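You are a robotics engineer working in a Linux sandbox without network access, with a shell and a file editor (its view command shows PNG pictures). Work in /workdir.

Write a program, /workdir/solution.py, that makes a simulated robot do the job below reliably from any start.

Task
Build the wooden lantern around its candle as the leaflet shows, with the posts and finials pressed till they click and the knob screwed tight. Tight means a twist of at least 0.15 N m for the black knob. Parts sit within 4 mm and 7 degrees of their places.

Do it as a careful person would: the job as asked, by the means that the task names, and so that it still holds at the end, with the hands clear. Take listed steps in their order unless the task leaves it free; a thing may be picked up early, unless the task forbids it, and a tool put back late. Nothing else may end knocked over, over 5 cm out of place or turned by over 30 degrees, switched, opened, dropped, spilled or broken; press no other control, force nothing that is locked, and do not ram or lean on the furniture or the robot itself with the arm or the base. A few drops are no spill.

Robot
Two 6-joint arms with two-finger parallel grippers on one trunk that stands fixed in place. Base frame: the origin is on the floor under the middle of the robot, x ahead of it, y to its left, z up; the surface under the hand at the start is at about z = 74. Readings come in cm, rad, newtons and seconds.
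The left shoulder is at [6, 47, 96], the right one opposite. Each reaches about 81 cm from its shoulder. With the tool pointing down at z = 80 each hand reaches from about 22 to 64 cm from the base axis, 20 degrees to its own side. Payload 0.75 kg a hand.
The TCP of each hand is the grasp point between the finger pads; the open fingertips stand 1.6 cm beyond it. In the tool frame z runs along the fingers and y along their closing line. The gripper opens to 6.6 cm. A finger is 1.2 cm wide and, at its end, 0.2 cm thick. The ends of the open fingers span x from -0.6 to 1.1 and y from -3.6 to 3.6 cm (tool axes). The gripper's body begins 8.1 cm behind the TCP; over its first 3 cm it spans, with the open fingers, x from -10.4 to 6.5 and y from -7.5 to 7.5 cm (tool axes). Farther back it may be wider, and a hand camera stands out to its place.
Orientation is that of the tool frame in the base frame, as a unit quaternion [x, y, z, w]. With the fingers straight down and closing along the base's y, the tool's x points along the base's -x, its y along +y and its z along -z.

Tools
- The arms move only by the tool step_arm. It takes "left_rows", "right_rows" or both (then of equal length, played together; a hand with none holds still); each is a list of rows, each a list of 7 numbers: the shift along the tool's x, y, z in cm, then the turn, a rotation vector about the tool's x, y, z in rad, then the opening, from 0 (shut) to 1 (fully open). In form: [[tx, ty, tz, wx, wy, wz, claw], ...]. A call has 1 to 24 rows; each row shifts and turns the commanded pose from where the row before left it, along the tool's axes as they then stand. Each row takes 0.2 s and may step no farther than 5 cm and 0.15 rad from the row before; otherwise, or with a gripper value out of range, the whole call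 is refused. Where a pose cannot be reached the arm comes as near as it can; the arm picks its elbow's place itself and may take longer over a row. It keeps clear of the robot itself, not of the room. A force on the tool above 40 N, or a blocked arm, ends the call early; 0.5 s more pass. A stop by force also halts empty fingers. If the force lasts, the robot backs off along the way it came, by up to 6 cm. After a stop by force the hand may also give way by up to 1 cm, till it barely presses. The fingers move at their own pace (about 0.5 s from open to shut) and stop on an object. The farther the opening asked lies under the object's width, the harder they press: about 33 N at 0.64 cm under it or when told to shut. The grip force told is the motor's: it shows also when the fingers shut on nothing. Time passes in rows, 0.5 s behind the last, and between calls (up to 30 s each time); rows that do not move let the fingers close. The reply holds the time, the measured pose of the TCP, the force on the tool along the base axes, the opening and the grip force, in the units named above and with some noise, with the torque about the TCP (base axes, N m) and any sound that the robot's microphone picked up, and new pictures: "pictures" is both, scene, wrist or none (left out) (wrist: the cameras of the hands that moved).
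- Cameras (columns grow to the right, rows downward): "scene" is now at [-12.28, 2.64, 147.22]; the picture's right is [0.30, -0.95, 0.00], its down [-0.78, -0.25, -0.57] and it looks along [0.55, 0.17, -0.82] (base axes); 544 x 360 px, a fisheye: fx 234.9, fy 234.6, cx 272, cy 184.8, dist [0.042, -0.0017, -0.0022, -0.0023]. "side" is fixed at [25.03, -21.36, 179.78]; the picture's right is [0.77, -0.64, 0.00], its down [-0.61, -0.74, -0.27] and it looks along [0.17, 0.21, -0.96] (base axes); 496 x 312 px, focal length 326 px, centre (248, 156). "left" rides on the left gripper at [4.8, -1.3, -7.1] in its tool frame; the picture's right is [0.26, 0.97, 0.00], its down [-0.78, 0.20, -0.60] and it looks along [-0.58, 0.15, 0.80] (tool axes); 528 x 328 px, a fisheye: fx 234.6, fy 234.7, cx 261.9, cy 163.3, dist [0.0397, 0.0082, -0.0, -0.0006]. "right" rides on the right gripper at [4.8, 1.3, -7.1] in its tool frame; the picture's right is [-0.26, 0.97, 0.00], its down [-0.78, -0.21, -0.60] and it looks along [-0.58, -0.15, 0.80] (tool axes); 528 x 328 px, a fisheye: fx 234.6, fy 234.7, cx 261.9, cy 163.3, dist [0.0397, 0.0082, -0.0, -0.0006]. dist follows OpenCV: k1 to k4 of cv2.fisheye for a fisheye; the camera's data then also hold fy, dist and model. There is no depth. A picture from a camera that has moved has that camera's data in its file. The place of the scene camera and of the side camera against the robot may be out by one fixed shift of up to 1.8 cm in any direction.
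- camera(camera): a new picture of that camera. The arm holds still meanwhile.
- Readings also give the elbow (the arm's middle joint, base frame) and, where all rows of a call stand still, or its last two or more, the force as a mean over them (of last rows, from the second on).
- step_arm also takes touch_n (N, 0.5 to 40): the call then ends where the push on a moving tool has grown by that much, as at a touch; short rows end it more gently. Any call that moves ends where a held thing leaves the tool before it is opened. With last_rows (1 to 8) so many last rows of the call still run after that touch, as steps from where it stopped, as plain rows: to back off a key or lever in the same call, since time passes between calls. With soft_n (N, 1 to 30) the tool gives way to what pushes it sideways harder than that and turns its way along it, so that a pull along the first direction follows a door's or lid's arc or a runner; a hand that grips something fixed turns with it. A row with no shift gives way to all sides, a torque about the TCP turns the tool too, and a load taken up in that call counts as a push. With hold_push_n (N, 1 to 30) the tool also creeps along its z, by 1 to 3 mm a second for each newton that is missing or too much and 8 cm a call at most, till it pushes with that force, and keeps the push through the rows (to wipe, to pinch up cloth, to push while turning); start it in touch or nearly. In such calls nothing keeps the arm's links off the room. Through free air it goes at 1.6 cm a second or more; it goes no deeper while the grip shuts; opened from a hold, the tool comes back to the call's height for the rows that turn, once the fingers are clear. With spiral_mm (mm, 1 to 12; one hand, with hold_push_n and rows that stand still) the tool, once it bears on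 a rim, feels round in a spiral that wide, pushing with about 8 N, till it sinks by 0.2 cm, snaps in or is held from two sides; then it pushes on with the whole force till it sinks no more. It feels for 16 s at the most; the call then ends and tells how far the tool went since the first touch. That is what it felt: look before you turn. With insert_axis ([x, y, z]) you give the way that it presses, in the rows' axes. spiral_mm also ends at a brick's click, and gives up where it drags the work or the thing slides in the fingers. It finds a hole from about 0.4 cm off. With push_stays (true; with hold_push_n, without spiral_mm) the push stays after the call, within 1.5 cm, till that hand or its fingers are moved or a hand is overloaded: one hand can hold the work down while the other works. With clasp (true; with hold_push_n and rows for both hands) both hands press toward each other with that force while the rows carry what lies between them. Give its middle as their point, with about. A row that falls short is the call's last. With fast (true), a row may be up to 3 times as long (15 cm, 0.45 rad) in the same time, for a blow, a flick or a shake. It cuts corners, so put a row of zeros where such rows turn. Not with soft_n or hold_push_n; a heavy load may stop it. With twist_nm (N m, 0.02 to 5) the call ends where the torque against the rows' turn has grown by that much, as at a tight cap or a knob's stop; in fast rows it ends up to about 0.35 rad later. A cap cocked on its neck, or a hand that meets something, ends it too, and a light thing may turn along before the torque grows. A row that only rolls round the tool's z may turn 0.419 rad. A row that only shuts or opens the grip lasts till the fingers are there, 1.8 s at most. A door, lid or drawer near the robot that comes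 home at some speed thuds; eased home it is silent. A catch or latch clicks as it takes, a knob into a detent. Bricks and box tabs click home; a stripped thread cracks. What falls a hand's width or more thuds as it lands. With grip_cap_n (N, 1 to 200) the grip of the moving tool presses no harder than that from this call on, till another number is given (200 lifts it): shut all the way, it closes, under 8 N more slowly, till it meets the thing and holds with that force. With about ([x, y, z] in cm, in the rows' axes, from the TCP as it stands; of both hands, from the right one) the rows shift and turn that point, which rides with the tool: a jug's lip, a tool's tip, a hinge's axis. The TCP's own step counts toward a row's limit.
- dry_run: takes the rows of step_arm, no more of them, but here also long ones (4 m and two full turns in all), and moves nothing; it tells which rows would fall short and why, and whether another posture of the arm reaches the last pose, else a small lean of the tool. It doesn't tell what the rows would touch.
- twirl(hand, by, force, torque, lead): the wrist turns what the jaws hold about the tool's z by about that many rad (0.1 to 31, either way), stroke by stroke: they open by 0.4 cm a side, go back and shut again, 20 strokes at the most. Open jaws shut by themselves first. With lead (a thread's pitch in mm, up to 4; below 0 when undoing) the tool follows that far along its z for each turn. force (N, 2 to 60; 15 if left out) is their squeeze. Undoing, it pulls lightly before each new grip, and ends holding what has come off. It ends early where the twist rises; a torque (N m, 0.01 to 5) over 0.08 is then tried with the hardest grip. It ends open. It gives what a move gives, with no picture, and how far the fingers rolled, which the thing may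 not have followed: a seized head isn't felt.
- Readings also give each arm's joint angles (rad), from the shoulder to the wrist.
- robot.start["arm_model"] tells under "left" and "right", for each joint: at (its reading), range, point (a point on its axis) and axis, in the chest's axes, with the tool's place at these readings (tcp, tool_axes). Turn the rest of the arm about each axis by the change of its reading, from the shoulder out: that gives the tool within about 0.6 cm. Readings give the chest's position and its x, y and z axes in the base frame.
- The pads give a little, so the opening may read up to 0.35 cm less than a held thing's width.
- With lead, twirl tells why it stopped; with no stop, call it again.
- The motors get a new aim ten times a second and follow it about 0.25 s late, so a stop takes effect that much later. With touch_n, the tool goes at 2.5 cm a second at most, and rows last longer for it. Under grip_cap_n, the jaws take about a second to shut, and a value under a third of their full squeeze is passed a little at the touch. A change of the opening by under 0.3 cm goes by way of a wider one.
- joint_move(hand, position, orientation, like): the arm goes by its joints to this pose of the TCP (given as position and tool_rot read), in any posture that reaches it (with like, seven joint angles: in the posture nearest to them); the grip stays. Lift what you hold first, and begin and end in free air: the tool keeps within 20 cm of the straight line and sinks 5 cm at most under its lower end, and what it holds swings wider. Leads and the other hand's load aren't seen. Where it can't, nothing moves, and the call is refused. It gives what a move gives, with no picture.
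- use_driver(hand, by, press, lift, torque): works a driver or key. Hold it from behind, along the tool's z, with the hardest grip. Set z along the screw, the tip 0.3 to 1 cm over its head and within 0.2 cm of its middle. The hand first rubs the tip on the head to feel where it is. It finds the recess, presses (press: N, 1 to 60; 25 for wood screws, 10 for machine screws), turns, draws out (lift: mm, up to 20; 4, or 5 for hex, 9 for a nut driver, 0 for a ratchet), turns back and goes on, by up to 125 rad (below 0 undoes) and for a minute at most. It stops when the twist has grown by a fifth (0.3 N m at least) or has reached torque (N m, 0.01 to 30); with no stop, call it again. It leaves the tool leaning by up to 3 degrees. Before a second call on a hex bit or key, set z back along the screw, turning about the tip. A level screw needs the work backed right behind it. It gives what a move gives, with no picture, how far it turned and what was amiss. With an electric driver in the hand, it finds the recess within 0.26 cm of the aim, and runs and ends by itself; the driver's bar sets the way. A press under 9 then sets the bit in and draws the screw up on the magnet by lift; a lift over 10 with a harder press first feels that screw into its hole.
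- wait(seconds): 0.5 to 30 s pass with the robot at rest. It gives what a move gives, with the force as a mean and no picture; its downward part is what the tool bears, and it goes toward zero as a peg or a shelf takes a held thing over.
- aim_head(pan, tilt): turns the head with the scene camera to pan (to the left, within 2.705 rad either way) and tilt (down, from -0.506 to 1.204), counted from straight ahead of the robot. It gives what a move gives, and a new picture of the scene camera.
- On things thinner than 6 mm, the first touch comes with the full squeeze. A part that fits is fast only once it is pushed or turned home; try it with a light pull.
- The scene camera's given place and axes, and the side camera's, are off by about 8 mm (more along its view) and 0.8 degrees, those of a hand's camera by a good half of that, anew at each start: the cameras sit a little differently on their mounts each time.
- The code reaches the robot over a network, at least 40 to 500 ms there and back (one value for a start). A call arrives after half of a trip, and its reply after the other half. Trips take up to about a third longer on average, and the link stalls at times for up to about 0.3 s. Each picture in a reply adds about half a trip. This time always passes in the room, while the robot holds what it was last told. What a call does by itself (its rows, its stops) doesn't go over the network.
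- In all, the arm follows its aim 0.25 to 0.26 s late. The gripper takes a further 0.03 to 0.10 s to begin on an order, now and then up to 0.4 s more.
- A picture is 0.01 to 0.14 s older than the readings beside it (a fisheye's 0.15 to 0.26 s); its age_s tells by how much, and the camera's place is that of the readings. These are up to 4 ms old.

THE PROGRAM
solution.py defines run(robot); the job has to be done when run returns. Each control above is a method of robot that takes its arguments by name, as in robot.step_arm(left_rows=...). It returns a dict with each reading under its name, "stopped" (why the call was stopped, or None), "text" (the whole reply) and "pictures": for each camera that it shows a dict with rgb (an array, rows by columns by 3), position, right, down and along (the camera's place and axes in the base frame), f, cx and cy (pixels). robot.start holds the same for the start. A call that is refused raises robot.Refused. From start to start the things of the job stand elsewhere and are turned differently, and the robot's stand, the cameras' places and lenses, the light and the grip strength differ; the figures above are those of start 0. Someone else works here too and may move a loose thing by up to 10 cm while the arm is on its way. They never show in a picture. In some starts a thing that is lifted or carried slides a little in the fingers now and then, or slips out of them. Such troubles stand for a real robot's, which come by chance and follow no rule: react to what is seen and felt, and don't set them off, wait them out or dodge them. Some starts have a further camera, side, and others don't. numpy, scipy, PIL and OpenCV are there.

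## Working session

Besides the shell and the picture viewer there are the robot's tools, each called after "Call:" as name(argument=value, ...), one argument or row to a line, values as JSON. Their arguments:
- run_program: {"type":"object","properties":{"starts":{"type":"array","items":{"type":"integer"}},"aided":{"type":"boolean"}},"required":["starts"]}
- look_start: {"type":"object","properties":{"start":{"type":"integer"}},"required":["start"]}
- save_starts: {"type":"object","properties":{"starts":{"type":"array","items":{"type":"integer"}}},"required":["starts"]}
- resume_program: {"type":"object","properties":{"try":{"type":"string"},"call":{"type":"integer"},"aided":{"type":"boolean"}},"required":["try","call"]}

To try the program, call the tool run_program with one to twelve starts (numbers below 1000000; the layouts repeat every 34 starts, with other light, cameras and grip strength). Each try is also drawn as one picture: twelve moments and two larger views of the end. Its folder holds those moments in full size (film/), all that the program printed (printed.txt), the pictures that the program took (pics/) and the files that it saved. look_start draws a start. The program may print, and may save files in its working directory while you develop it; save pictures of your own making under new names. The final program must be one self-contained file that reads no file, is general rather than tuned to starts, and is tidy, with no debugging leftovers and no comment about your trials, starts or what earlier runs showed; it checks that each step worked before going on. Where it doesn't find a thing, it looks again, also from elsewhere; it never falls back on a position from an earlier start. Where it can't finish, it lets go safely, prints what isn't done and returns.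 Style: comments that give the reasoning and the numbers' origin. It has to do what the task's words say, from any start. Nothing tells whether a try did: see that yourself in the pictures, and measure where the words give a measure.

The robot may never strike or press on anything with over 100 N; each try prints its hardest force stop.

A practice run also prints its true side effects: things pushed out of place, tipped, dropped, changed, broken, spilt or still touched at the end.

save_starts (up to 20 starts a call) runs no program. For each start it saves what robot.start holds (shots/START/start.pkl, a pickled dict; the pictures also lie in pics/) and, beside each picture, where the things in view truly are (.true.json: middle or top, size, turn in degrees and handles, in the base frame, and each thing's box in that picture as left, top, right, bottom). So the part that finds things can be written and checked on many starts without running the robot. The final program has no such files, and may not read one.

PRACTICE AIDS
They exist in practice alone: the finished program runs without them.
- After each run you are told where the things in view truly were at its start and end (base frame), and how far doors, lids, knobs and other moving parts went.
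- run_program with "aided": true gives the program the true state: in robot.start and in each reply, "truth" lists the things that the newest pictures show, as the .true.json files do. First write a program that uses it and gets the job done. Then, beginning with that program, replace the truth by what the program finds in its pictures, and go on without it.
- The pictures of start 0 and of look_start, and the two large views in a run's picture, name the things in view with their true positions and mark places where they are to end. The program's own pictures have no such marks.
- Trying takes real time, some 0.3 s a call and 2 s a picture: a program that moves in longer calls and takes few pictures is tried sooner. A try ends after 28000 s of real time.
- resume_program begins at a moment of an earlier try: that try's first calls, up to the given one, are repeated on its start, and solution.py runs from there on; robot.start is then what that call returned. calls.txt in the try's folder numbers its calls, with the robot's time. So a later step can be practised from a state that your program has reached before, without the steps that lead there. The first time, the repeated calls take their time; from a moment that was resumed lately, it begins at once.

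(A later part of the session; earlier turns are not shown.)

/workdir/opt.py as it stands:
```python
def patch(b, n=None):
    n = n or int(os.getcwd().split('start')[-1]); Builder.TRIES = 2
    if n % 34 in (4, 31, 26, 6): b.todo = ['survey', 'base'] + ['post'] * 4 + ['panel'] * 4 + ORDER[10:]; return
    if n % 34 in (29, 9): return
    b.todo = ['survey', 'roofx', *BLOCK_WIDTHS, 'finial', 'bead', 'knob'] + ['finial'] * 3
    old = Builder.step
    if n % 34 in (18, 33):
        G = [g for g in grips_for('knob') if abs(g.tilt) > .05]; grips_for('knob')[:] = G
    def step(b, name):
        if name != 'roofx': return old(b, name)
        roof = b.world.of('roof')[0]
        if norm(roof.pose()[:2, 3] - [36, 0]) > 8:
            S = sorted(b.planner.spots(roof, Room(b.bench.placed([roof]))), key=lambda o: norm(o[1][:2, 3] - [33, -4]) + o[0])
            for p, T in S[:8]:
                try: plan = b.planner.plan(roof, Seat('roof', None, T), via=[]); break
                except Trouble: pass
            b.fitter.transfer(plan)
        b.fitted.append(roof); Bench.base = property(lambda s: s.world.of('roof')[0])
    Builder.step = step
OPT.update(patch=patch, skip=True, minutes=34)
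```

```bash
cd /workdir; cat src/h_plan.py; cat harness.py
```

```text
# ---------------------------------------------------------------- grips and seats

ORDER = ['dish', 'candle'] + ['post'] * 4 + ['panel'] * 4 + ['roof', *BLOCK_WIDTHS, 'bead', 'knob'] + ['finial'] * 4
ROOF_HEIGHT = BASE_TOP - TENON + POST_TOP

# For each kind: the height at which it is gripped, how far the fingertips reach beyond that, its
# width there, and how many turns about its axis leave it the same (24 stands for round).
# The base is lifted by its centre peg and the roof by its square one.
GRIPS = {'base': (2.45, 0.35, 0.66, 1), 'dish': (0.9, 0.65, 5.8, 24), 'candle': (5.9, 0.9, 4.4, 24),
         'post': (7.9, 1.2, 2.0, 4), 'panel': (12.1, 0.7, 0.5, 2), 'roof': (3.6, 1.1, 1.15, 4),
         'bead': (0.9, 0.6, 2.3, 24), 'knob': (1.45, 1.0, 2.9, 24), 'finial': (0.8, 0.55, 1.66, 24),
         **{name: (0.7, 0.5, wide, 4) for name, wide in BLOCK_WIDTHS.items()}}


def back_off(kind):
    """How far the fingers come and go along themselves, to be well clear of a part."""
    return max(SHAPES[kind].height - GRIPS[kind][0] + GRIPS[kind][1] + 0.7, 3.3)


def opening(kind, cramped=False):
    """The gap with which the fingers go round a part and let go of it."""
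    return min(GRIPS[kind][2] + (0.55 if cramped else 1.4), Hand.OPEN)


@functools.cache
def bulk_round(kind, cramped=False):
    return bulk(opening(kind, cramped))


def turns(count):
    return np.array([pose(R=about_z(2 * np.pi * k / count)) for k in range(count)])


@functools.cache
def footprint(kind):
    """Points all over the ground that a part covers, high enough to meet a tray's rim but not its floor."""
    ground = np.unique(skin(SHAPES[kind], 1.4)[:, :2].round(1), axis=0)
    return np.c_[ground, np.full(len(ground), TRAY_FLOOR + 0.1), np.zeros(len(ground))]


class Grip:
    """One way to hold a kind of part: hold is the fingers' pose in its frame."""

    def __init__(self, kind, tilt, heading=0.0):
        height, beyond = GRIPS[kind][:2]
        R = tool_axes(heading, tilt)
        # Tilting must not bring the lower corner of a fingertip, which is 0.96 wide, any lower.
        place = (height + max(beyond * (np.cos(tilt) - 1) + 0.48 * abs(np.sin(tilt)), 0)) * UP
        # Fingers tilted this far would meet a post: they let a panel slide down the last of its way.
        # Holding it nearer to its side then gains reach, which is all that such a tilt is for.
        self.short = 3.0 if kind == 'panel' and abs(tilt) > 0.75 else 0.0
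        place[0] = -2.0 * np.sign(tilt) * bool(self.short)
        middle = TIP * [kind != 'knob', 0, 1] - beyond * UP   # the knob is turned about the tool's own axis
        self.tilt, self.hold = tilt, pose(place - R @ middle, R)
        # Tilted back, the camera is right over the part and sees nothing of a tall one's lower end.
        self.cost = 1.5 * tilt ** 2 + max(-tilt, 0) * height / 8 + self.short / 2


@functools.cache
def grips_for(kind):
    """The grips in which the hand clears the part and the table under it."""
    room = Room([(SHAPES[kind], pose(TABLE * UP))])
    headings = np.arange(24) * np.pi / 12 if kind == 'base' else [0.0]   # the base's peg is round
    grips = [Grip(kind, tilt, heading) for tilt in np.arange(-13, 14) / 10 for heading in headings]
    return [grip for grip in grips if room.gap(shifted(grip.hold, TABLE * UP), bulk_round(kind), upward=4) > 0.2]


class Seat:
    """Where a part belongs: a pose on an owner (None: on the table), and the heights at which it can catch on the way in."""

    def __init__(self, kind, owner, T, gates=(0.0,), clicks=False):
        self.kind, self.owner, self.T, self.gates, self.clicks = kind, owner, T, gates, clicks
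        self.screwed = kind == 'knob' and owner is not None

    def pose(self):
        return self.T if self.owner is None else self.owner.pose() @ self.T

    def over(self, part, height):
        """The pose at this height over the seat that is nearest to the part's."""
        yaw = yaw_of(inverse(self.pose()) @ part.pose())
        count = GRIPS[self.kind][3]
        return self.pose() @ upright(height * UP, yaw - (count <= 4) * wrap(yaw, 2 * np.pi / count))

    def height(self, part):
        return carry(inverse(self.pose()), part.pose()[:3, 3])[2]

    def miss(self, part):
        """How the part's lower end is off sideways and in its turn."""
        return step_to(part.pose(), self.over(part, 0)) * [1, 1, 0, 0, 0, 1]

    def aside(self, part, aim=0):
        """How far the part's lower end is off its aim; a wide one's ends also count its turn."""
        return norm((self.miss(part) - aim) * [1, 1, 0, 0, 0, {'panel': 4.3, 'roof': 7.0}.get(self.kind, 0.8)])

    def has(self, part):
        """Whether the part is in the seat, or on its way in."""
        return self.owner is not None and self.aside(part) < 0.3 and -0.5 < self.height(part) < self.gates[0] - 0.2


def seats_for(kind, base, roof=None):
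    """The leaflet's places for one kind of part. The roof may be yet to come."""
    roof = roof or Seat('roof', base, pose(ROOF_HEIGHT * UP))
    if kind == 'post':
        return [Seat(kind, base, pose((x, y, BASE_TOP - TENON)), [TENON], clicks=True) for x, y in CORNERS]
    if kind == 'panel':
        return [Seat(kind, base, pose(R=about_z(yaw)) @ pose((0, 5.0, BASE_TOP)), [POST_TOP - TENON]) for yaw in QUARTERS]
    if kind == 'finial':
        return [Seat(kind, roof, pose((x, y, ROOF_TOP)), [0.7], clicks=True) for x, y in ROOF_PINS]
    owner, height, tops = {
        'dish': (base, BASE_TOP, [BASE_TOP + 0.7]), 'candle': (base, BASE_TOP + 0.75, [BASE_TOP + 1.5]),
        'roof': (base, ROOF_HEIGHT, [BASE_TOP - TENON + 15.0]),
        'bead': (roof, ROOF_TOP + 3 * BLOCK_HEIGHT, [SCREW_TOP]), 'knob': (roof, ROOF_TOP + 3 * BLOCK_HEIGHT + 1.8, [SCREW_TOP]),
        **{name: (roof, ROOF_TOP + k * BLOCK_HEIGHT, [SCREW_TOP, 4.8]) for k, name in enumerate(BLOCK_WIDTHS)}}[kind]
    return [Seat(kind, owner, pose(height * UP), [top - height for top in tops])]


# ---------------------------------------------------------------- planning

class Plan:
    """One hand takes a part, which is turned by spin and may be leant first, and puts it in a seat."""

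    def __init__(self, hand, part, grip, lean, spin, seat, goal, openings):
        self.hand, self.part, self.grip, self.lean, self.seat, self.openings = hand, part, grip, lean, seat, openings
        self.hold, self.goal = spin @ grip.hold, goal @ inverse(spin)

    def grasp(self):
        return self.part.pose() @ self.lean @ self.hold


class Stop:
    """A place on a part's way, and what each hand and grip costs there.

    At first only reach is counted. Room for the hand is slow to check, and is left till a grip is wanted.
    """

    def __init__(self, seat, hands, room, leans=(0.0,)):
        self.seat, self.room, grips = seat, room, grips_for(seat.kind)
        self.variants = [(pose(R=turn([lean, 0, 0])), spin) for lean in leans for spin in turns(GRIPS[seat.kind][3])]
        self.poses = np.array([seat.pose() @ lean @ spin for lean, spin in self.variants])
        fingers = self.poses @ np.array([grip.hold for grip in grips])[:, None]
        raised = pose((seat.gates[0] + 1.2) * UP) @ fingers
        if seat.gates[0] > 5:
            fingers[..., 2, 3] += [[grip.short] for grip in grips]
        back = fingers @ pose(-back_off(seat.kind) * UP)
        self.ends, self.chosen = (fingers, back), {}
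        strains = np.concatenate([strain(hand.posture(np.array([fingers, raised, back]))) for hand in hands], 1)
        self.options = strains[0] + strains[1:].mean(0) + np.repeat(15 * np.abs(leans), GRIPS[seat.kind][3])
        if seat.screwed:   # the twirl needs an upright tool; it bears with the 6 degrees that a hand may be off anyway
            self.options += np.tile([[25 * abs(grip.tilt) if abs(grip.tilt) < 0.11 else np.inf] for grip in grips], (len(hands), 1))
        self.costs = self.options.min(1)

    def within(self, room):
        """The same stop among other things."""
        stop = copy.copy(self)
        stop.room, stop.chosen, stop.costs = room, {}, self.options.min(1)
        return stop

    def settle(self, grip):
        """Adds the want of room to this grip's cost, and chooses the part's turn. Tells whether that was new."""
        if grip in self.chosen:
            return False
        kind, best = self.seat.kind, (np.inf, None)
        fingers, back = (poses[grip % len(poses)] for poses in self.ends)
        for k in np.argsort(self.options[grip]):
            if self.options[grip, k] >= best[0]:
                break
            way = np.linspace(fingers[k], back[k], int(back_off(kind) / 3) + 1)
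            for cramped in (False, True):
                gap = min(self.room.gap(T, bulk_round(kind, cramped), upward=4) for T in way)
                cost = self.options[grip, k] + 3 * ramp(-gap, -1.5, -0.1) ** 2 + 2 * cramped + 20 * max(0.1 - gap, 0)
                if gap > -0.1 and cost < best[0]:
                    best = cost, (k, cramped)
                if not -0.6 < gap < 0.1:
                    break
        self.costs[grip], self.chosen[grip] = best
        return True


class Planner:
    """Chooses hands, grips and places for the things of a bench. Costs are in the units of strain."""
    PAUSE = 3.0   # what setting a part down on the way costs

    def __init__(self, bench):
        self.bench, self.hands = bench, list(bench.hands.values())

    def plan(self, part, seat, later=None, taken=None, via=None):
        """The first move of the easiest way to the seat; the part may be set down twice, to change hands or grips.

        Looking ahead, later is what will stand about when its turn comes, and till then the part
        must keep off what is taken. The plan is None if the part can stay where it is.
        """
        kind, room = part.kind, Room(self.bench.placed([part]))
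        later = room if later is None else Room(later)
        # A panel can lean in its rack's slot, which brings the farthest one within reach.
        leans = [0, -0.1, 0.1, -0.17, 0.17] if kind == 'panel' and part.parent else [0]
        now, prices = [Stop(Seat(kind, None, part.pose(), [1.3]), self.hands, room, leans)], [0.0]
        end = Stop(seat, self.hands, later)
        for wider in (False, True):
            for price, T in () if not wider or part.parent else self.spots(part, room) if via is None else via:
                now.append(Stop(Seat(kind, None, T), self.hands, room))
                prices.append(self.PAUSE + price)
            last = now if later is room else [stop.within(later) for stop in now]
            free = [taken is None or self.clear_of(kind, stop.seat.pose(), taken) for stop in now]
            # Looking ahead, a part that has no way on from anywhere is at least put out of the way.
            cost, legs = self.cheapest(now, last, end, np.array(prices), np.where(free, 0, np.inf), np.inf if later is room else 30)
            if cost < self.PAUSE + 1:
                break
        if not np.isfinite(cost):
            raise Trouble(f'no hand can bring the {kind} to its place')
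        if not legs or legs[0][2] is end and later is not room:
            return None
        start, grip, stop = legs[0]
        hand, number = divmod(grip, len(grips_for(kind)))
        (first, tight), (second, tighter) = start.chosen[grip], stop.chosen[grip]
        return Plan(self.hands[hand], part, grips_for(kind)[number], *start.variants[first], stop.seat, stop.poses[second],
                    (opening(kind, tight), opening(kind, tighter)))

    def cheapest(self, now, last, end, prices, stays, limit):
        """The cost and the legs of the cheapest way from the first stop to the end. A leg is a stop, a grip and a stop."""
        grips = np.tile([grip.cost for grip in grips_for(end.seat.kind)], len(self.hands))
        while True:
            here, there = (np.array([stop.costs for stop in stops]) for stops in (now, last))
            onward = there + grips + end.costs
            lying, ways, best = np.where(np.arange(len(now)), np.inf, 0), [[]] * len(now), (np.inf, [])
            for _ in range(3):
                totals = lying + stays + np.minimum(onward.min(1), limit)
                k = totals.argmin()
                if totals[k] < best[0]:
                    best = totals[k], ways[k] + [(last[k], onward[k].argmin(), end)] * bool(onward[k].min() < limit)
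                held = lying[:, None] + here + grips
                sources, put = held.argmin(0), held.min(0) + here + prices[:, None]
                ways = [ways[sources[grip]] + [(now[sources[grip]], grip, stop)] for stop, grip in zip(now, put.argmin(1))]
                lying = put.min(1)
            if not any([stop.settle(grip) for start, grip, goal in best[1] for stop in (start, goal)]):
                return best

    def spots(self, part, room):
        """Free poses for a part on the table or in a tray, each with a price for being cramped or far."""
        finder, ground, options = self.bench.finder, footprint(part.kind), []
        right, left = sorted(tray.pose()[1, 3] for tray in self.bench.world.of('tray'))
        for place in np.mgrid[22:64:1.5, right - 30:left + 20:1.5, TABLE:TABLE + 1].reshape(3, -1).T:
            place[2] = finder.floor_at(place)
            for yaw in (0, np.pi / 6, np.pi / 3)[:1 if GRIPS[part.kind][3] > 4 else 3]:
                T = upright(place, yaw)
                gap = room.gap(T, ground, upward=100) if finder.on_table(carry(T, ground[:, :3]), 2).all() else 0
                if gap > 1.0:
                    options.append((norm(place - part.pose()[:3, 3]) / 25 + max(4.5 - gap, 0) ** 2 / 4, yaw, T))
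        kept = {}
        for price, yaw, T in sorted(options, key=lambda option: -option[0]):   # the best of each 4.5 cm square
            kept[(yaw, *T[:2, 3] // 4.5)] = price, T
        return list(kept.values())

    @staticmethod
    def slide(start, site):
        """The base's poses as it slides to the site; it turns only once it is clear of where it stood."""
        step = step_to(site, start)
        return [nudged(start, step * np.repeat([share, ramp(share, 0.3, 1)], 3)) for share in np.linspace(0, 1, 14)]

    def effort(self, sites):
        """What it costs to build at each of the sites, by reach alone."""
        total = np.zeros(len(sites))
        # A part that its own side's hand cannot put in has to change hands. A panel cannot, as it does not stand.
        for kind, own, change in (('post', 0, 15), ('panel', 0, 100), ('roof', 1, 12), ('large block', 1, 5), ('knob', 0, 4), ('finial', 1, 3)):
            grips = [grip for grip in grips_for(kind) if (abs(grip.tilt) < 0.11 if kind == 'knob' else round(10 * grip.tilt) % 2 == 0 <= grip.tilt)]
            spins = turns(min(GRIPS[kind][3], 8))
            holds = np.array([spin @ grip.hold for grip in grips for spin in spins])
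            costs = np.repeat([grip.cost + 25 * abs(grip.tilt) * (kind == 'knob') for grip in grips], len(spins))
            for seat in seats_for(kind, Seat('base', None, pose())):
                poses = sites[:, None] @ (shifted(seat.pose(), max(seat.gates[0] + 1.7, 3.5) * UP) @ holds)
                by_hand = [(1.5 * strain(hand.posture(poses)) + costs).min(1) for hand in self.hands]
                total += np.minimum(by_hand[own], by_hand[1 - own] + change).clip(max=200) * (3 if 'block' in kind else 1)
        return total

    def site(self, base):
        """Where to build: the base starts too far out for an upright tool, which the knob needs."""
        finder, loose, start = self.bench.finder, self.bench.world.of(*LOOSE), base.pose()
        room, ground = Room(self.bench.placed([base] + loose)), footprint('base')
        least = min(0.8, room.gap(start, ground, upward=100) - 0.1)
        places = [place for place in np.mgrid[26:50:1.0, -20:20:1.0, TABLE:TABLE + 1].reshape(3, -1).T
                  if finder.on_table(place, 7.5) and not finder.on_table(place, 20)
                  and room.gap(pose(place), np.array([[0, 0, TRAY_FLOOR + 0.1, 0]]), upward=100) > 4.9]
        sites = [upright(place, yaw_of(start) + yaw) for place in places for yaw in np.arange(-5, 5) * np.pi / 20]
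        # No press on a post may tip the base over the table's edge.
        sites = np.array([T for T in sites if finder.on_table(carry(T, [(x, y, 0) for x, y in CORNERS]), 2.5).all()
                          and room.gap(T, ground[abs(ground[:, :2]).max(1) > 7], upward=100) > 0.8] + [start])
        costs, best = self.effort(sites) + self.PAUSE * (np.arange(len(sites)) < len(sites) - 1), (np.inf, None)
        for k in np.argsort(costs):
            if costs[k] >= best[0]:
                break
            way = self.slide(start, sites[k])
            swept = Room([(base.shape, T) for T in way[::2] + way[-1:]])
            cost = costs[k] + max(3 - room.gap(sites[k], ground, upward=100), 0) ** 2
            cost += sum(self.PAUSE + 5 * (part.kind == 'roof') for part in loose if not self.clear_of(part.kind, part.pose(), swept))
            if cost < best[0] and all(room.gap(T, ground, upward=100) > least for T in way):
                best = cost, sites[k]
        if best[1] is None:
            raise Trouble('there is no room to build')
        return best[1]

    @staticmethod
    def clear_of(kind, T, room):
        return room.gap(upright([*T[:2, 3], TABLE], yaw_of(T)), footprint(kind), upward=100) > 1.0
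# ================= development harness (not part of the final program)
import pickle, time, traceback, os, sys
np.set_printoptions(precision=2, suppress=True, linewidth=200, legacy='1.25')
OPT = {}
exec(open('/workdir/opt.py').read())
class Proxy:
    def __init__(s, robot, n=0):
        s.r, s.start, s.n, s.f, s.t = robot, robot.start, n, open('log.pkl', 'wb'), 0
        s.Refused = robot.Refused; s.keep('start', {}, robot.start)
    def keep(s, name, k, r):
        if name != 'camera' and time.time() - OPT.get('t0', time.time()) > 60 * (OPT.get('minutes', 999) + 6): raise SystemExit('time')
        r = dict(r); r['pictures'] = {c: {a: b for a, b in p.items() if a != 'rgb'} for c, p in r.get('pictures', {}).items()}
        ex = {h: (H.command.copy(), H.way.copy(), H.learnt.copy(), H.held and H.held.kind) for h, H in B[0].bench.hands.items()} if B else None
        pickle.dump((name, k, r, ex), s.f); s.f.flush()
    def __getattr__(s, name):
        def call(**k):
            r = getattr(s.r, name)(**k); s.n += 1; s.keep(name, k, r); s.t = r.get('time', s.t)
            ex = [l for l in r['text'].split('\n') if l and not l.startswith(('time', 'left_', 'right_', 'chest', 'head pan')) and 'joints allow' not in l]
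            if ex and name != 'camera': log('   !', name, ex)
            return r
        return call
B, PX, LOGF, NPIC = [], [], [], [0]
def log(*a):
    print(f'[{PX[0].n} {PX[0].t:.0f}s]', *a, file=LOGF[0], flush=True)
class Pk(pickle.Pickler):
    def persistent_id(s, o):
        if isinstance(o, Proxy): return ('robot', 0)
        if isinstance(o, type) and globals().get(o.__name__) is o and o.__module__ == Builder.__module__: return ('class', o.__name__)
        if isinstance(o, Shape):
            for k, v in SHAPES.items():
                if v is o: return ('shape', k)
class Un(pickle.Unpickler):
    def persistent_load(s, p): return PX[0] if p[0] == 'robot' else globals()[p[1]] if p[0] == 'class' else SHAPES[p[1]]
def hook(cls, name, before=None, after=None):
    if not hasattr(cls, name): return
    old = getattr(cls, name)
    def new(*a, **k):
        if before: before(*a, **k)
        r = old(*a, **k)
        if after: after(r, *a, **k)
        return r
    setattr(cls, name, new)
def checkpoint(b, name, *a):
    log('=====', name, 'cpu %.0f' % time.process_time(), 'min %.0f' % ((time.time() - OPT.get('t0', 0)) / 60))
    if name != 'end' and time.time() - OPT.get('t0', time.time()) > 60 * OPT.get('minutes', 999): raise SystemExit('time')
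    with open(f'cp{PX[0].n}.pkl', 'wb') as f: Pk(f).dump(b)
def ints(v): return ','.join('%d' % round(x) for x in v)
def miss(part):
    m = step_to(part.pose(), OPT['seat'].over(part, 0))
    return 'miss %s/%s' % (ints(m[:3] * 100), ints(m[3:] * 1000)) if norm(m[:2]) < 3 else ''
def looked(p, bench, hand, *a, **k):
    S = p.sights; NPIC[0] += 1; dots = []
    for s in S.values():
        if s.count and hasattr(s, 'spots'):
            g = s.hit & (abs(((s.found - s.spots) * s.across).sum(1)) < 1.1) if hasattr(s, 'found') and len(s.found) == len(s.spots) else np.zeros(s.count, bool)
            dots.append(np.c_[s.spots, g].astype(np.float32))
    pickle.dump((PX[0].n, hand.side, np.vstack(dots) if dots else np.zeros((0, 3)), np.packbits(p.free)), DOTS); DOTS.flush()
    held = [h.held for h in bench.hands.values() if h.held]; f = OPT.get('focus')
    t = lambda x: '%s %.2f/%d' % (x.kind[:4], S[x].share, S[x].worth.sum())
    s = ''
    if held and OPT.get('seat'):
        s = miss(held[0])
        s += ' in %s' % ints((bench.world.x[held[0].unknowns] * [100, 100, 100, 1000, 1000, 1000])[[0, 2, 4]])
    elif f in S and OPT.get('plan') and hand is OPT['plan'].hand and f.parent is OPT['par']:
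        s = 'off %s' % (inverse(OPT['plan'].grasp()) @ hand.pose())[:3, 3]
    log('look', hand.side[0], '%.2f' % agreement(S.values()), t(f) if f in S else '', s, *['LOW ' + t(x) for x in S if x is not f and x.kind not in ('tray','sticks','rack') and S[x].worth.sum() > 15 and S[x].share < .25 and hasattr(S[x], 'found')])
def transferring(b, plan):
    seat = plan.seat
    OPT.update(focus=plan.part, seat=seat, plan=plan, par=plan.part.parent); T = plan.goal @ plan.hold
    log('plan', plan.part.kind, plan.hand.side, 'cost %.1f' % OPT['cost'], 'tilt %.1f' % plan.grip.tilt, 'open %.1f' % plan.openings[0], 'lean %.2f' % plan.lean[1, 2], plan.part.pose()[:3, 3], '->', plan.goal[:3, 3], 'q', plan.hand.posture(plan.grasp())[1:], plan.hand.posture(T)[1:])
hook(Builder, "step", lambda b, *a: checkpoint(b, *a)); hook(Bench, 'look', None, looked); hook(Fitter, 'watch', transferring)
hook(Fitter, 'confirm', None, lambda r, f, h, p: log('left', p.kind, miss(p)))
_T = Trouble.__init__
def _ti(s, *a): _T(s, *a); s.at = PX[0].n
_A = Builder.attempt
def _att(b, action, *a):
    def act(*a):
        try: action(*a)
        except Trouble as t:
            log(' X ', action.__name__, repr(t), '<', ' '.join(f.name for f in traceback.extract_tb(t.__traceback__)[1:] if f.name not in ('new', 'act'))); raise
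    return _A(b, act, *a)
Builder.attempt = _att
hook(Hand, 'sink', None, lambda r, h, d, *a, **k: log('sink %.2f up %.2f' % (d, r), miss(h.held) if h.held else ''))
hook(Hand, 'hover', None, lambda r, h, T, n: log('hover', n, miss(h.held), 'aim', ints((T @ h.held.local() - OPT['seat'].pose())[:2, 3] * 100)))
hook(World, 'trace', None, lambda r, w, p, t, s: log('trace', t.kind, '%.2f' % r[0], ints((np.array(r[1]) - w.x[t.unknowns]) * [100, 100, 100, 1000, 1000, 1000])))
hook(Hand, 'press', None, lambda r, h, f, *a, **k: log('press', f, 'z %.2f' % h.pose()[2, 3], 'gap', h.gap))
hook(Hand, 'open', None, lambda r, h, g: g == 0 and log('shut', h.gap))
hook(Finder, 'find', None, lambda r, f, kinds, *a, **k: log('found', len(r), 'of', len(kinds), [(t.kind[:3], *t.pose()[:2, 3].round(1)) for t in r]))
hook(Planner, 'cheapest', None, lambda r, *a: OPT.update(cost=r[0]))
def run(robot):
    global DOTS
    LOGF.append(open('log.txt', 'w')); DOTS = open('dots.pkl', 'wb'); cp = OPT.get('resume')
    PX.append(Proxy(robot, int(cp.split('cp')[-1][:-4]) if cp else 0))
    B.append(Un(open(cp, 'rb')).load() if cp else Builder(PX[0])); b = B[0]
    if 'steps' in OPT: b.todo = b.todo[:OPT['steps']]
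    if 'patch' in OPT: OPT['patch'](b)
    OPT['t0'] = time.time(); OPT['skipped'] = []
    try:
        b.build()
        while OPT.get('skip') and len(b.todo) > 1 and b.todo[0] not in ('survey', 'base'):
            OPT['skipped'].append(b.todo.pop(0)); b.build()
    except BaseException as e:
        log(traceback.format_exc()); print('FAILED', b.todo[:1], repr(e))
    checkpoint(b, "end"); print('calls', PX[0].n, 'pics', NPIC[0], 'cpu %.0f' % time.process_time(), 'left', len(b.todo), 'skipped', OPT['skipped'])
```

```bash
cd /workdir; cat src/a_geometry.py src/b_shapes.py
```

```text
"""Builds the wooden lantern with two soft arms and their hand cameras.

Lengths are in cm and angles in rad, in the robot's base frame; a pose is a 4 x 4 matrix.
"""
import contextlib
import copy
import functools
import itertools
import re

import cv2
import numpy as np
from scipy.linalg import block_diag
from scipy.sparse.csgraph import dijkstra
from scipy.spatial.transform import Rotation

cv2.setNumThreads(1)

HANDS = ('left', 'right')
TABLE = 74.0                      # the task's height of the work surface
UP = np.array([0.0, 0.0, 1.0])
QUARTERS = [k * np.pi / 2 for k in range(4)]


class Trouble(Exception):
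    """A step did not work; the caller may look again and repeat it."""


class Missing(Trouble):
    """A thing is not where it was thought to be."""

    def __init__(self, thing):
        super().__init__(f'the {thing.kind} is not where it was')
        self.thing = thing


# ---------------------------------------------------------------- poses

def turn(vector):
    return cv2.Rodrigues(np.asarray(vector, float))[0]


def turn_of(R):
    return Rotation.from_matrix(R).as_rotvec()


def about_y(angle):
    return turn([0, angle, 0])


def about_z(angle):
    return turn([0, 0, angle])


def pose(place=(0, 0, 0), R=np.eye(3)):
    T = np.eye(4)
    T[:3, :3], T[:3, 3] = R, place
    return T


def upright(place, yaw=0.0):
    return pose(place, about_z(yaw))


def inverse(T):
    return pose(-T[:3, 3] @ T[:3, :3], T[:3, :3].T)


def carry(T, points):
    return np.asarray(points) @ T[:3, :3].T + T[:3, 3]


def nudged(T, step):
    """T shifted by step[:3] and turned about its own origin by step[3:], along its parent's axes."""
    return pose(T[:3, 3] + step[:3], turn(step[3:]) @ T[:3, :3])


def shifted(T, step):
    return pose(T[:3, 3] + step, T[:3, :3])


def step_to(T1, T0):
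    """The step that nudges T0 into T1."""
    return np.concatenate([T1[:3, 3] - T0[:3, 3], turn_of(T1[:3, :3] @ T0[:3, :3].T)])


def yaw_of(T):
    return np.arctan2(T[1, 0], T[0, 0])


def lean_of(T):
    return np.arccos(np.clip(T[2, 2], -1, 1))


def wrap(angle, period=2 * np.pi):
    return (angle + period / 2) % period - period / 2


def ramp(value, low, high):
    return np.clip((value - low) / (high - low), 0, 1)


def norm(v):
    return np.sqrt((np.asarray(v, float) ** 2).sum(-1))


def unit(v):
    return v / (norm(v)[..., None] + 1e-12)


def cross(a, b):
    return a[..., [1, 2, 0]] * b[..., [2, 0, 1]] - a[..., [2, 0, 1]] * b[..., [1, 2, 0]]


def skew(v):
    return np.array([[0, -v[2], v[1]], [v[2], 0, -v[0]], [-v[1], v[0], 0]])


def spread(shift, height, lean, yaw):
    """Standard deviations of a pose: sideways, up, tipping and turning."""
    return np.array([shift, shift, height, lean, lean, yaw], float)


def tool_axes(heading, tilt, roll=0.0):
    """Fingers down, tipped forward by tilt towards heading, then rolled about themselves."""
    return about_z(heading) @ about_y(-tilt) @ np.diag([-1.0, 1, -1]) @ about_z(roll)


# ---------------------------------------------------------------- the arm as its motors read it

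# Link lengths and joint ranges are those of robot.start['arm_model'], with the signs of the
# right arm; the third of the seven readings belongs to a joint that these arms do not have.
SHOULDER = {'left': np.array([6.0, 47, 96]), 'right': np.array([6.0, -47, 96])}
UPPER_ARM, FOREARM, HAND_LENGTH = np.array([5.95, 0, 30]), 30.0, 19.97
CRANK = np.arctan2(UPPER_ARM[0], UPPER_ARM[2])
LOWEST = np.array([-3.05, -1.81, 0.035, -3.05, -1.83, -3.05])
HIGHEST = np.array([3.05, 1.22, 3.10, 3.05, 2.19, 3.05])
READINGS = [0, 1, 3, 4, 5, 6]
SIGNS = {'left': np.array([-1, 1, 1, -1, 1, -1]), 'right': np.ones(6)}


def linkage(side, q):
    """The tool's pose, and a point and the direction of each joint's axis."""
    waist = about_z(q[0])
    upper = waist @ about_y(q[1])
    fore = upper @ about_y(q[2])
    rolled = fore @ about_z(q[3])
    tool = rolled @ about_y(q[4]) @ about_z(q[5])
    elbow = SHOULDER[side] + upper @ UPPER_ARM
    wrist = elbow + fore[:, 2] * FOREARM
    points = np.array([SHOULDER[side], SHOULDER[side], elbow, wrist, wrist, wrist])
    axes = np.array([UP, waist[:, 1], waist[:, 1], fore[:, 2], rolled[:, 1], tool[:, 2]])
    return pose(wrist + tool[:, 2] * HAND_LENGTH, tool), points, axes


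def jacobian(side, q):
    """How each joint shifts and turns the tool."""
    tool, points, axes = linkage(side, q)
    return np.vstack([cross(axes, tool[:3, 3] - points).T, axes.T])


def joints_for(side, T):
    """Joint angles for any number of tool poses, elbow up and wrist bent forward."""
    wrist = T[..., :3, 3] - T[..., :3, 2] * HAND_LENGTH - SHOULDER[side]
    upper = norm(UPPER_ARM)
    bend = np.arccos(np.clip((norm(wrist) ** 2 - upper ** 2 - FOREARM ** 2) / (2 * upper * FOREARM), -1, 1))
    waist = np.arctan2(wrist[..., 1], wrist[..., 0])
    pitch = (np.arctan2(norm(wrist[..., :2]), wrist[..., 2]) + bend
             - np.arctan2(FOREARM * np.sin(bend), upper + FOREARM * np.cos(bend)))
    c, s, cp, sp = (f(angle)[..., None] for angle in (waist, pitch) for f in (np.cos, np.sin))
    out, y, up = c * T[..., 0, :3] + s * T[..., 1, :3], c * T[..., 1, :3] - s * T[..., 0, :3], T[..., 2, :3]
    x, z = cp * out - sp * up, sp * out + cp * up   # the tool's axes along the forearm's
    return np.stack([waist, pitch - bend - CRANK, bend + CRANK, np.arctan2(y[..., 2], x[..., 2]),
                     np.arccos(np.clip(z[..., 2], -1, 1)), np.arctan2(z[..., 1], -z[..., 0])], -1)


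def strain(q):
    """What a posture costs: nothing when easy, without bound near a joint's stop or a straight elbow or wrist."""
    bend, twist, pitch, roll = q[..., 2] - CRANK, abs(q[..., 3]), q[..., 4], abs(q[..., 5])
    cost = (3 * ramp(-bend, -0.9, -0.4) ** 2 + 3 * ramp(-pitch, -0.7, -0.2) ** 2 + 0.3 * twist ** 2
            + ramp(roll, 2.6, 2.9) + 2 * ramp(q[..., 1] - HIGHEST[1], -0.13, -0.03))
    spare = np.minimum(q - LOWEST, HIGHEST - q) - [0.12, 0.03, 0.12, 0.12, 0.12, 0.12]   # the shoulder's stop bounds the reach
    allowed = (spare > 0).all(-1) & (bend > 0.4) & (bend < 2.4) & (pitch > 0.2) & (twist < 1.9)
    return np.where(allowed, cost, np.inf)


def loads(side, q):
    """The weight on each joint, from how far out the arm's mass lies from its axis; about 1 at full stretch."""
    T, points, axes = linkage(side, q)
    masses = [0.4 * points[1] + 0.6 * points[2], 0.6 * points[2] + 0.4 * points[3], (points[3] + T[:3, 3]) / 2]
    beyond = np.array([np.sum(masses[k:], 0) - (3 - k) * point for k, point in zip((0, 0, 1, 2, 2, 2), points)])
    return -cross(axes, beyond)[:, 2] / 60


# ---------------------------------------------------------------- shapes

GREEN, BROWN, CREAM, WHITE, BLACK, GREY = range(6)


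class Shape:
    """A thing as boxes, upright cylinders and balls, with sample points on its edges.

    An edge point is a row of: place, direction of the edge, the normals of the two faces that
    meet there, colour, and the length of edge that it stands for.
    """

    def __init__(self, colour, spacing):
        self.colour, self.spacing = colour, spacing
        self.boxes, self.cylinders, self.balls = [], [], []
        self.edges = np.zeros((0, 14))

    def _points(self, place, along, face1, face2, colour, length):
        rows = np.zeros((len(place), 14))
        rows[:, :3], rows[:, 3:6], rows[:, 6:9], rows[:, 9:12] = place, along, face1, face2
        rows[:, 12], rows[:, 13] = self.colour if colour is None else colour, length / len(place)
        return rows

    def line(self, a, b, face1, face2, colour=None):
        a, b = np.array(a, float), np.array(b, float)
        count = max(2, round(norm(b - a) / self.spacing))
        place = a + np.outer((np.arange(count) + 0.8) / (count + 0.6), b - a)   # keeps off the corners
        self.edges = np.vstack([self.edges, self._points(place, unit(b - a), face1, face2, colour, norm(b - a))])
        return self

    def rectangle(self, x, y, z, wide, deep, facing, inward=False, colour=None):
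        """The rim of a level face that looks up (1) or down (-1); inward makes it a hole's rim."""
        for side, along, half, length in ((0, 1, wide / 2, deep / 2), (1, 0, deep / 2, wide / 2)):
            for out in (np.eye(3)[side], -np.eye(3)[side]):
                middle, reach = np.array([x, y, z]) + out * half, np.eye(3)[along] * length
                self.line(middle - reach, middle + reach, UP * facing, -out if inward else out, colour)
        return self

    def ring(self, x, y, z, radius, facing, inward=False, colour=None):
        count = max(10, round(2 * np.pi * radius / self.spacing))
        angle = np.arange(count) * 2 * np.pi / count
        out = np.c_[np.cos(angle), np.sin(angle), np.zeros(count)]
        rows = self._points([x, y, z] + radius * out, cross(UP, out), UP * facing, -out if inward else out,
                            colour, 2 * np.pi * radius)
        self.edges = np.vstack([self.edges, rows])
        return self

    def solid(self, x, y, low, high, wide, deep):
        self.boxes.append((np.array([x, y, (low + high) / 2]), np.array([wide, deep, high - low]) / 2))
        return self

    def box(self, x, y, low, high, wide, deep, ends=(-1, 1), colour=None):
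        for facing in ends:
            self.rectangle(x, y, high if facing > 0 else low, wide, deep, facing, colour=colour)
        for i, j in itertools.product((-1, 1), repeat=2):
            corner = x + i * wide / 2, y + j * deep / 2
            self.line((*corner, low), (*corner, high), (i, 0, 0), (0, j, 0), colour)
        return self.solid(x, y, low, high, wide, deep)

    def cylinder(self, x, y, low, high, radius, ends=(-1, 1), colour=None):
        for facing in ends:
            self.ring(x, y, high if facing > 0 else low, radius, facing, colour=colour)
        self.cylinders.append((x, y, low, high, radius, colour))
        return self

    def ball(self, z, radius, half_height):
        self.balls.append((np.array([0, 0, z]), np.array([radius, radius, half_height])))
        return self

    def done(self):
        """Works out the boxes round all solids, and the ball round those."""
        self.blocks = (self.boxes + self.balls
                       + [(np.array([x, y, (low + high) / 2]), np.array([r, r, (high - low) / 2]))
                          for x, y, low, high, r, _ in self.cylinders])
        self.rounding = [0.0] * len(self.boxes) + [half[0] for _, half in self.blocks[len(self.boxes):]]
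        extremes = np.array([*self.edges[:, :3], *(middle + sign * half for middle, half in self.blocks for sign in (-1, 1))])
        low, high = extremes.min(0), extremes.max(0)
        self.middle, self.half = (low + high) / 2, (high - low) / 2
        self.radius, self.height = norm(self.half), high[2]
        return self

    def outline(self, eye):
        """The edge points that face the eye, with the outlines of the round solids."""
        view = eye - self.edges[:, :3]
        found = [self.edges[((view * self.edges[:, 6:9]).sum(1) > 0) | ((view * self.edges[:, 9:12]).sum(1) > 0)]]
        for x, y, low, high, radius, colour in self.cylinders:
            towards = eye[:2] - [x, y]
            count = max(1, round((high - low) / self.spacing))
            heights = np.outer(low + (high - low) * (np.arange(count) + 0.5) / count, UP)
            for sign in (-1, 1) if norm(towards) > 1.5 * radius else ():
                angle = np.arctan2(towards[1], towards[0]) + sign * np.arccos(radius / norm(towards))
                out, view = np.array([np.cos(angle), np.sin(angle), 0]), np.array([*unit(towards), 0])
                found.append(self._points([x, y, 0] + radius * out + heights, UP, out + view, out - view,
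                                          colour, high - low))
        for middle, half in self.balls:
            view = (eye - middle) / half
            first = unit(cross(view, np.array([0.6, 0.8, 0])))
            second, angle = cross(unit(view), first), np.arange(32)[:, None] * np.pi / 16
            out = first * np.cos(angle) + second * np.sin(angle)
            place = view / (view @ view) + np.sqrt(max(1 - 1 / (view @ view), 0)) * out
            found.append(self._points(middle + place * half, unit(cross(view, out) * half), out + unit(view),
                                      out - unit(view), None, 2 * np.pi * half[0]))
        return np.vstack(found)

    def hides(self, points, eye):
        """Which of the points have one of the solids between them and the eye."""
        skin = 0.02   # a point on a solid's own surface must not count as behind it
        ray = eye - points + 1e-9
        hidden = np.zeros(len(points), bool)

        def slabs(start, way, half):
            a, b = (-half - start) / way, (half - start) / way
            return np.minimum(a, b).max(1), np.maximum(a, b).min(1)

        def sphere(start, way):
            a, b = (way * way).sum(1), (start * way).sum(1)
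            root = np.sqrt(np.maximum(b * b - a * ((start * start).sum(1) - 1), 0))
            return (-b - root) / a, (-b + root) / a

        spans = [slabs(points - middle, ray, half - skin) for middle, half in self.boxes]
        spans += [sphere((points - middle) / (half - skin), ray / (half - skin)) for middle, half in self.balls]
        for x, y, low, high, radius, _ in self.cylinders:
            a = sphere((points[:, :2] - [x, y]) / (radius - skin), ray[:, :2] / (radius - skin))
            b = slabs(points[:, 2:] - (low + high) / 2, ray[:, 2:], (high - low) / 2 - skin)
            spans.append((np.maximum(a[0], b[0]), np.minimum(a[1], b[1])))
        for enter, leave in spans:
            hidden |= (leave > np.maximum(enter, 0)) & (enter < 1)
        return hidden


# The kit's sizes, measured from close pictures of its parts. Each part's origin is the middle of
# its underside.
BASE_TOP = 2.0
CORNERS = [(5.0 * i, 5.0 * j) for i, j in ((1, 1), (-1, 1), (-1, -1), (1, -1))]
TENON, POST_TOP = 1.1, 14.12
PANEL_HEIGHT = 12.8
ROOF_TOP, SCREW_TOP = 1.42, 7.7
ROOF_PINS = [(1.045 * x, 1.045 * y) for x, y in CORNERS]
BLOCK_HEIGHT = 1.2
BLOCK_WIDTHS = {'large block': 5.8, 'medium block': 4.5, 'small block': 3.2}
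TRAY_FLOOR, TRAY_RIM, TRAY_SIZE = 0.5, 1.5, (32.0, 28.0)
LEAFLET_LEAN = 0.41
RACK_PLACES, POST_ROW, PANEL_ROW = (-4.6, 0.6, 5.8, 11.0), -6.95, 6.05   # along and across the left tray


def kit_shapes():
    shapes = {}
    base = shapes['base'] = Shape(BROWN, 0.5).box(0, 0, 0.25, BASE_TOP, 14.5, 14.5)
    base.cylinder(0, 0, BASE_TOP, BASE_TOP + 0.7, 0.33, (1,), CREAM)
    for x, y in CORNERS:
        base.rectangle(x, y, BASE_TOP, 1.2, 1.2, 1, inward=True)
    shapes['dish'] = Shape(BROWN, 0.4).cylinder(0, 0, 0, 1.5, 2.9).ring(0, 0, 1.5, 2.3, 1, inward=True)
    shapes['candle'] = Shape(CREAM, 0.5).cylinder(0, 0, 0, 7.0, 2.19).solid(0, 0, 7.0, 8.9, 0.8, 0.8)
    post = shapes['post'] = Shape(GREY, 0.6).box(0, 0, TENON, POST_TOP, 2.0, 2.0).solid(0, 0, 0, TENON, 1.1, 1.1)
    post.cylinder(0, 0, POST_TOP, 15.0, 0.33, (1,), CREAM)
    shapes['panel'] = Shape(BROWN, 0.7).box(0, 0, 0, PANEL_HEIGHT, 8.6, 0.5)
    roof = shapes['roof'] = Shape(GREY, 0.5).box(0, 0, 0, ROOF_TOP, 13.25, 13.25)
    roof.box(0, 0, ROOF_TOP, 4.8, 1.15, 1.15, (1,), CREAM).cylinder(0, 0, 4.8, SCREW_TOP, 0.36, (1,))
    for x, y in ROOF_PINS:
        roof.cylinder(x, y, ROOF_TOP, ROOF_TOP + 0.7, 0.3, (1,), CREAM)
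    for name, wide in BLOCK_WIDTHS.items():
        block = shapes[name] = Shape(BROWN, 0.35).box(0, 0, 0, BLOCK_HEIGHT, wide, wide)
        block.rectangle(0, 0, BLOCK_HEIGHT, 1.3, 1.3, 1, inward=True)
    shapes['bead'] = Shape(GREY, 0.2).ball(0.9, 1.17, 0.98).ring(0, 0, 1.82, 0.42, 1, inward=True)
    knob = shapes['knob'] = Shape(BLACK, 0.3).cylinder(0, 0, 0, 0.9, 1.08, (-1,))
    knob.cylinder(0, 0, 0.9, 1.86, 1.48, (-1,)).ball(1.86, 1.48, 1.24)
    shapes['finial'] = Shape(BLACK, 0.2).cylinder(0, 0, 0, 0.95, 0.83, (-1,)).ball(0.95, 0.83, 0.85)
    long, wide = TRAY_SIZE
    tray = shapes['tray'] = Shape(GREEN, 1.0).rectangle(0, 0, 0, long - 0.25, wide - 0.25, -1)
    tray.rectangle(0, 0, TRAY_RIM - 0.15, long - 0.1, wide - 0.1, 1)   # the rim is rounded
    tray.solid(0, 0, 0, TRAY_FLOOR, long - 0.3, wide - 0.3)
    for sign in (-1, 1):
        tray.solid(sign * (long / 2 - 0.3), 0, 0, TRAY_RIM - 0.15, 0.35, wide - 0.25)
        tray.solid(0, sign * (wide / 2 - 0.3), 0, TRAY_RIM - 0.15, long - 0.25, 0.35)
    rack = shapes['rack'] = Shape(CREAM, 0.8).box(3.2, POST_ROW, TRAY_FLOOR, TRAY_FLOOR + TENON, 20.0, 3.4, (1,))
    for x in RACK_PLACES:
        rack.solid(x - 0.65, PANEL_ROW, TRAY_FLOOR, 1.7, 0.6, 7.2).solid(x + 0.65, PANEL_ROW, TRAY_FLOOR, 1.7, 0.6, 7.2)
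    shapes['leaflet'] = Shape(CREAM, 1.5).box(0, 0, 0, 29.7, 0.3, 42.0)
    # The robot's own stand, with the margin at which the arms refuse to go nearer.
    shapes['stand'] = Shape(BLACK, 1.0).solid(-6, 0, 0, 85.0, 50, 130)
    shapes['wall'] = Shape(GREY, 1.0).solid(0, -5, 0, 100, 200, 10)
    shapes['sticks'] = Shape(CREAM, 0.8).box(10, 5, TRAY_FLOOR, 1.7, 0.8, 10, (1,)).box(4, 5, TRAY_FLOOR, 1.7, 0.8, 10, (1,))
    # The gripper behind its fingers, within the span that the task gives: the rail, the bracket,
    # the camera and the wrist.
    shapes['gripper'] = (Shape(BLACK, 1.0).solid(0.25, 0, -11.1, -8.1, 7.5, 15.0).solid(-6.9, 0, -14.0, -8.1, 7.0, 6.0)
                         .solid(5.0, 0, -11.0, -6.2, 3.0, 5.0).solid(0, 0, -23.0, -11.1, 7.0, 7.0))
    shapes['fingers'] = Shape(BLACK, 1.0).solid(0.6, 0, -8.1, 1.6, 5.0, 13.0)
    shapes['forearm'] = Shape(BLACK, 1.0).solid(0, 0, -3.0, FOREARM, 7.0, 7.0)
    return {name: shape.done() for name, shape in shapes.items()}


SHAPES = kit_shapes()

# A finger in the tool frame, measured from the hand cameras' pictures, with y counted outward from
# its inner face. Its tip, knuckle, bulge and root are each given as z, both ends in x, and thickness.
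FINGER = [(1.6, -0.18, 0.78, 0.21), (-3.4, -1.4, 1.9, 3.0), (-4.7, -1.7, 2.95, 3.9), (-7.0, -2.0, 3.2, 4.2)]
TIP = np.array([0.3, 0.0, 1.6])


def finger_corners(gap, side):
    return [np.array([(x, side * (gap / 2 + y), z) for x in (back, front) for y in (0, thick)])
            for z, back, front, thick in FINGER]


def finger_shape(gap):
    """The edges that both fingertips show against the background: outer, inner and the very end."""
    shape = Shape(BLACK, 0.25)
    for side in (-1, 1):
        tip, inward = finger_corners(gap, side)[0], (0, -side, 0)
        shape.line(tip[3], tip[3] + [0.648, 1.17 * side, -3.0], (0.98, 0, 0.2), (0, 0.93 * side, 0.37))
        shape.line(tip[0], tip[0] + [-1.026, 0.264 * side, -3.0], (-0.95, 0, 0.3), inward)
        shape.line(tip[0], tip[2], UP, inward)
    return shape.done()
```

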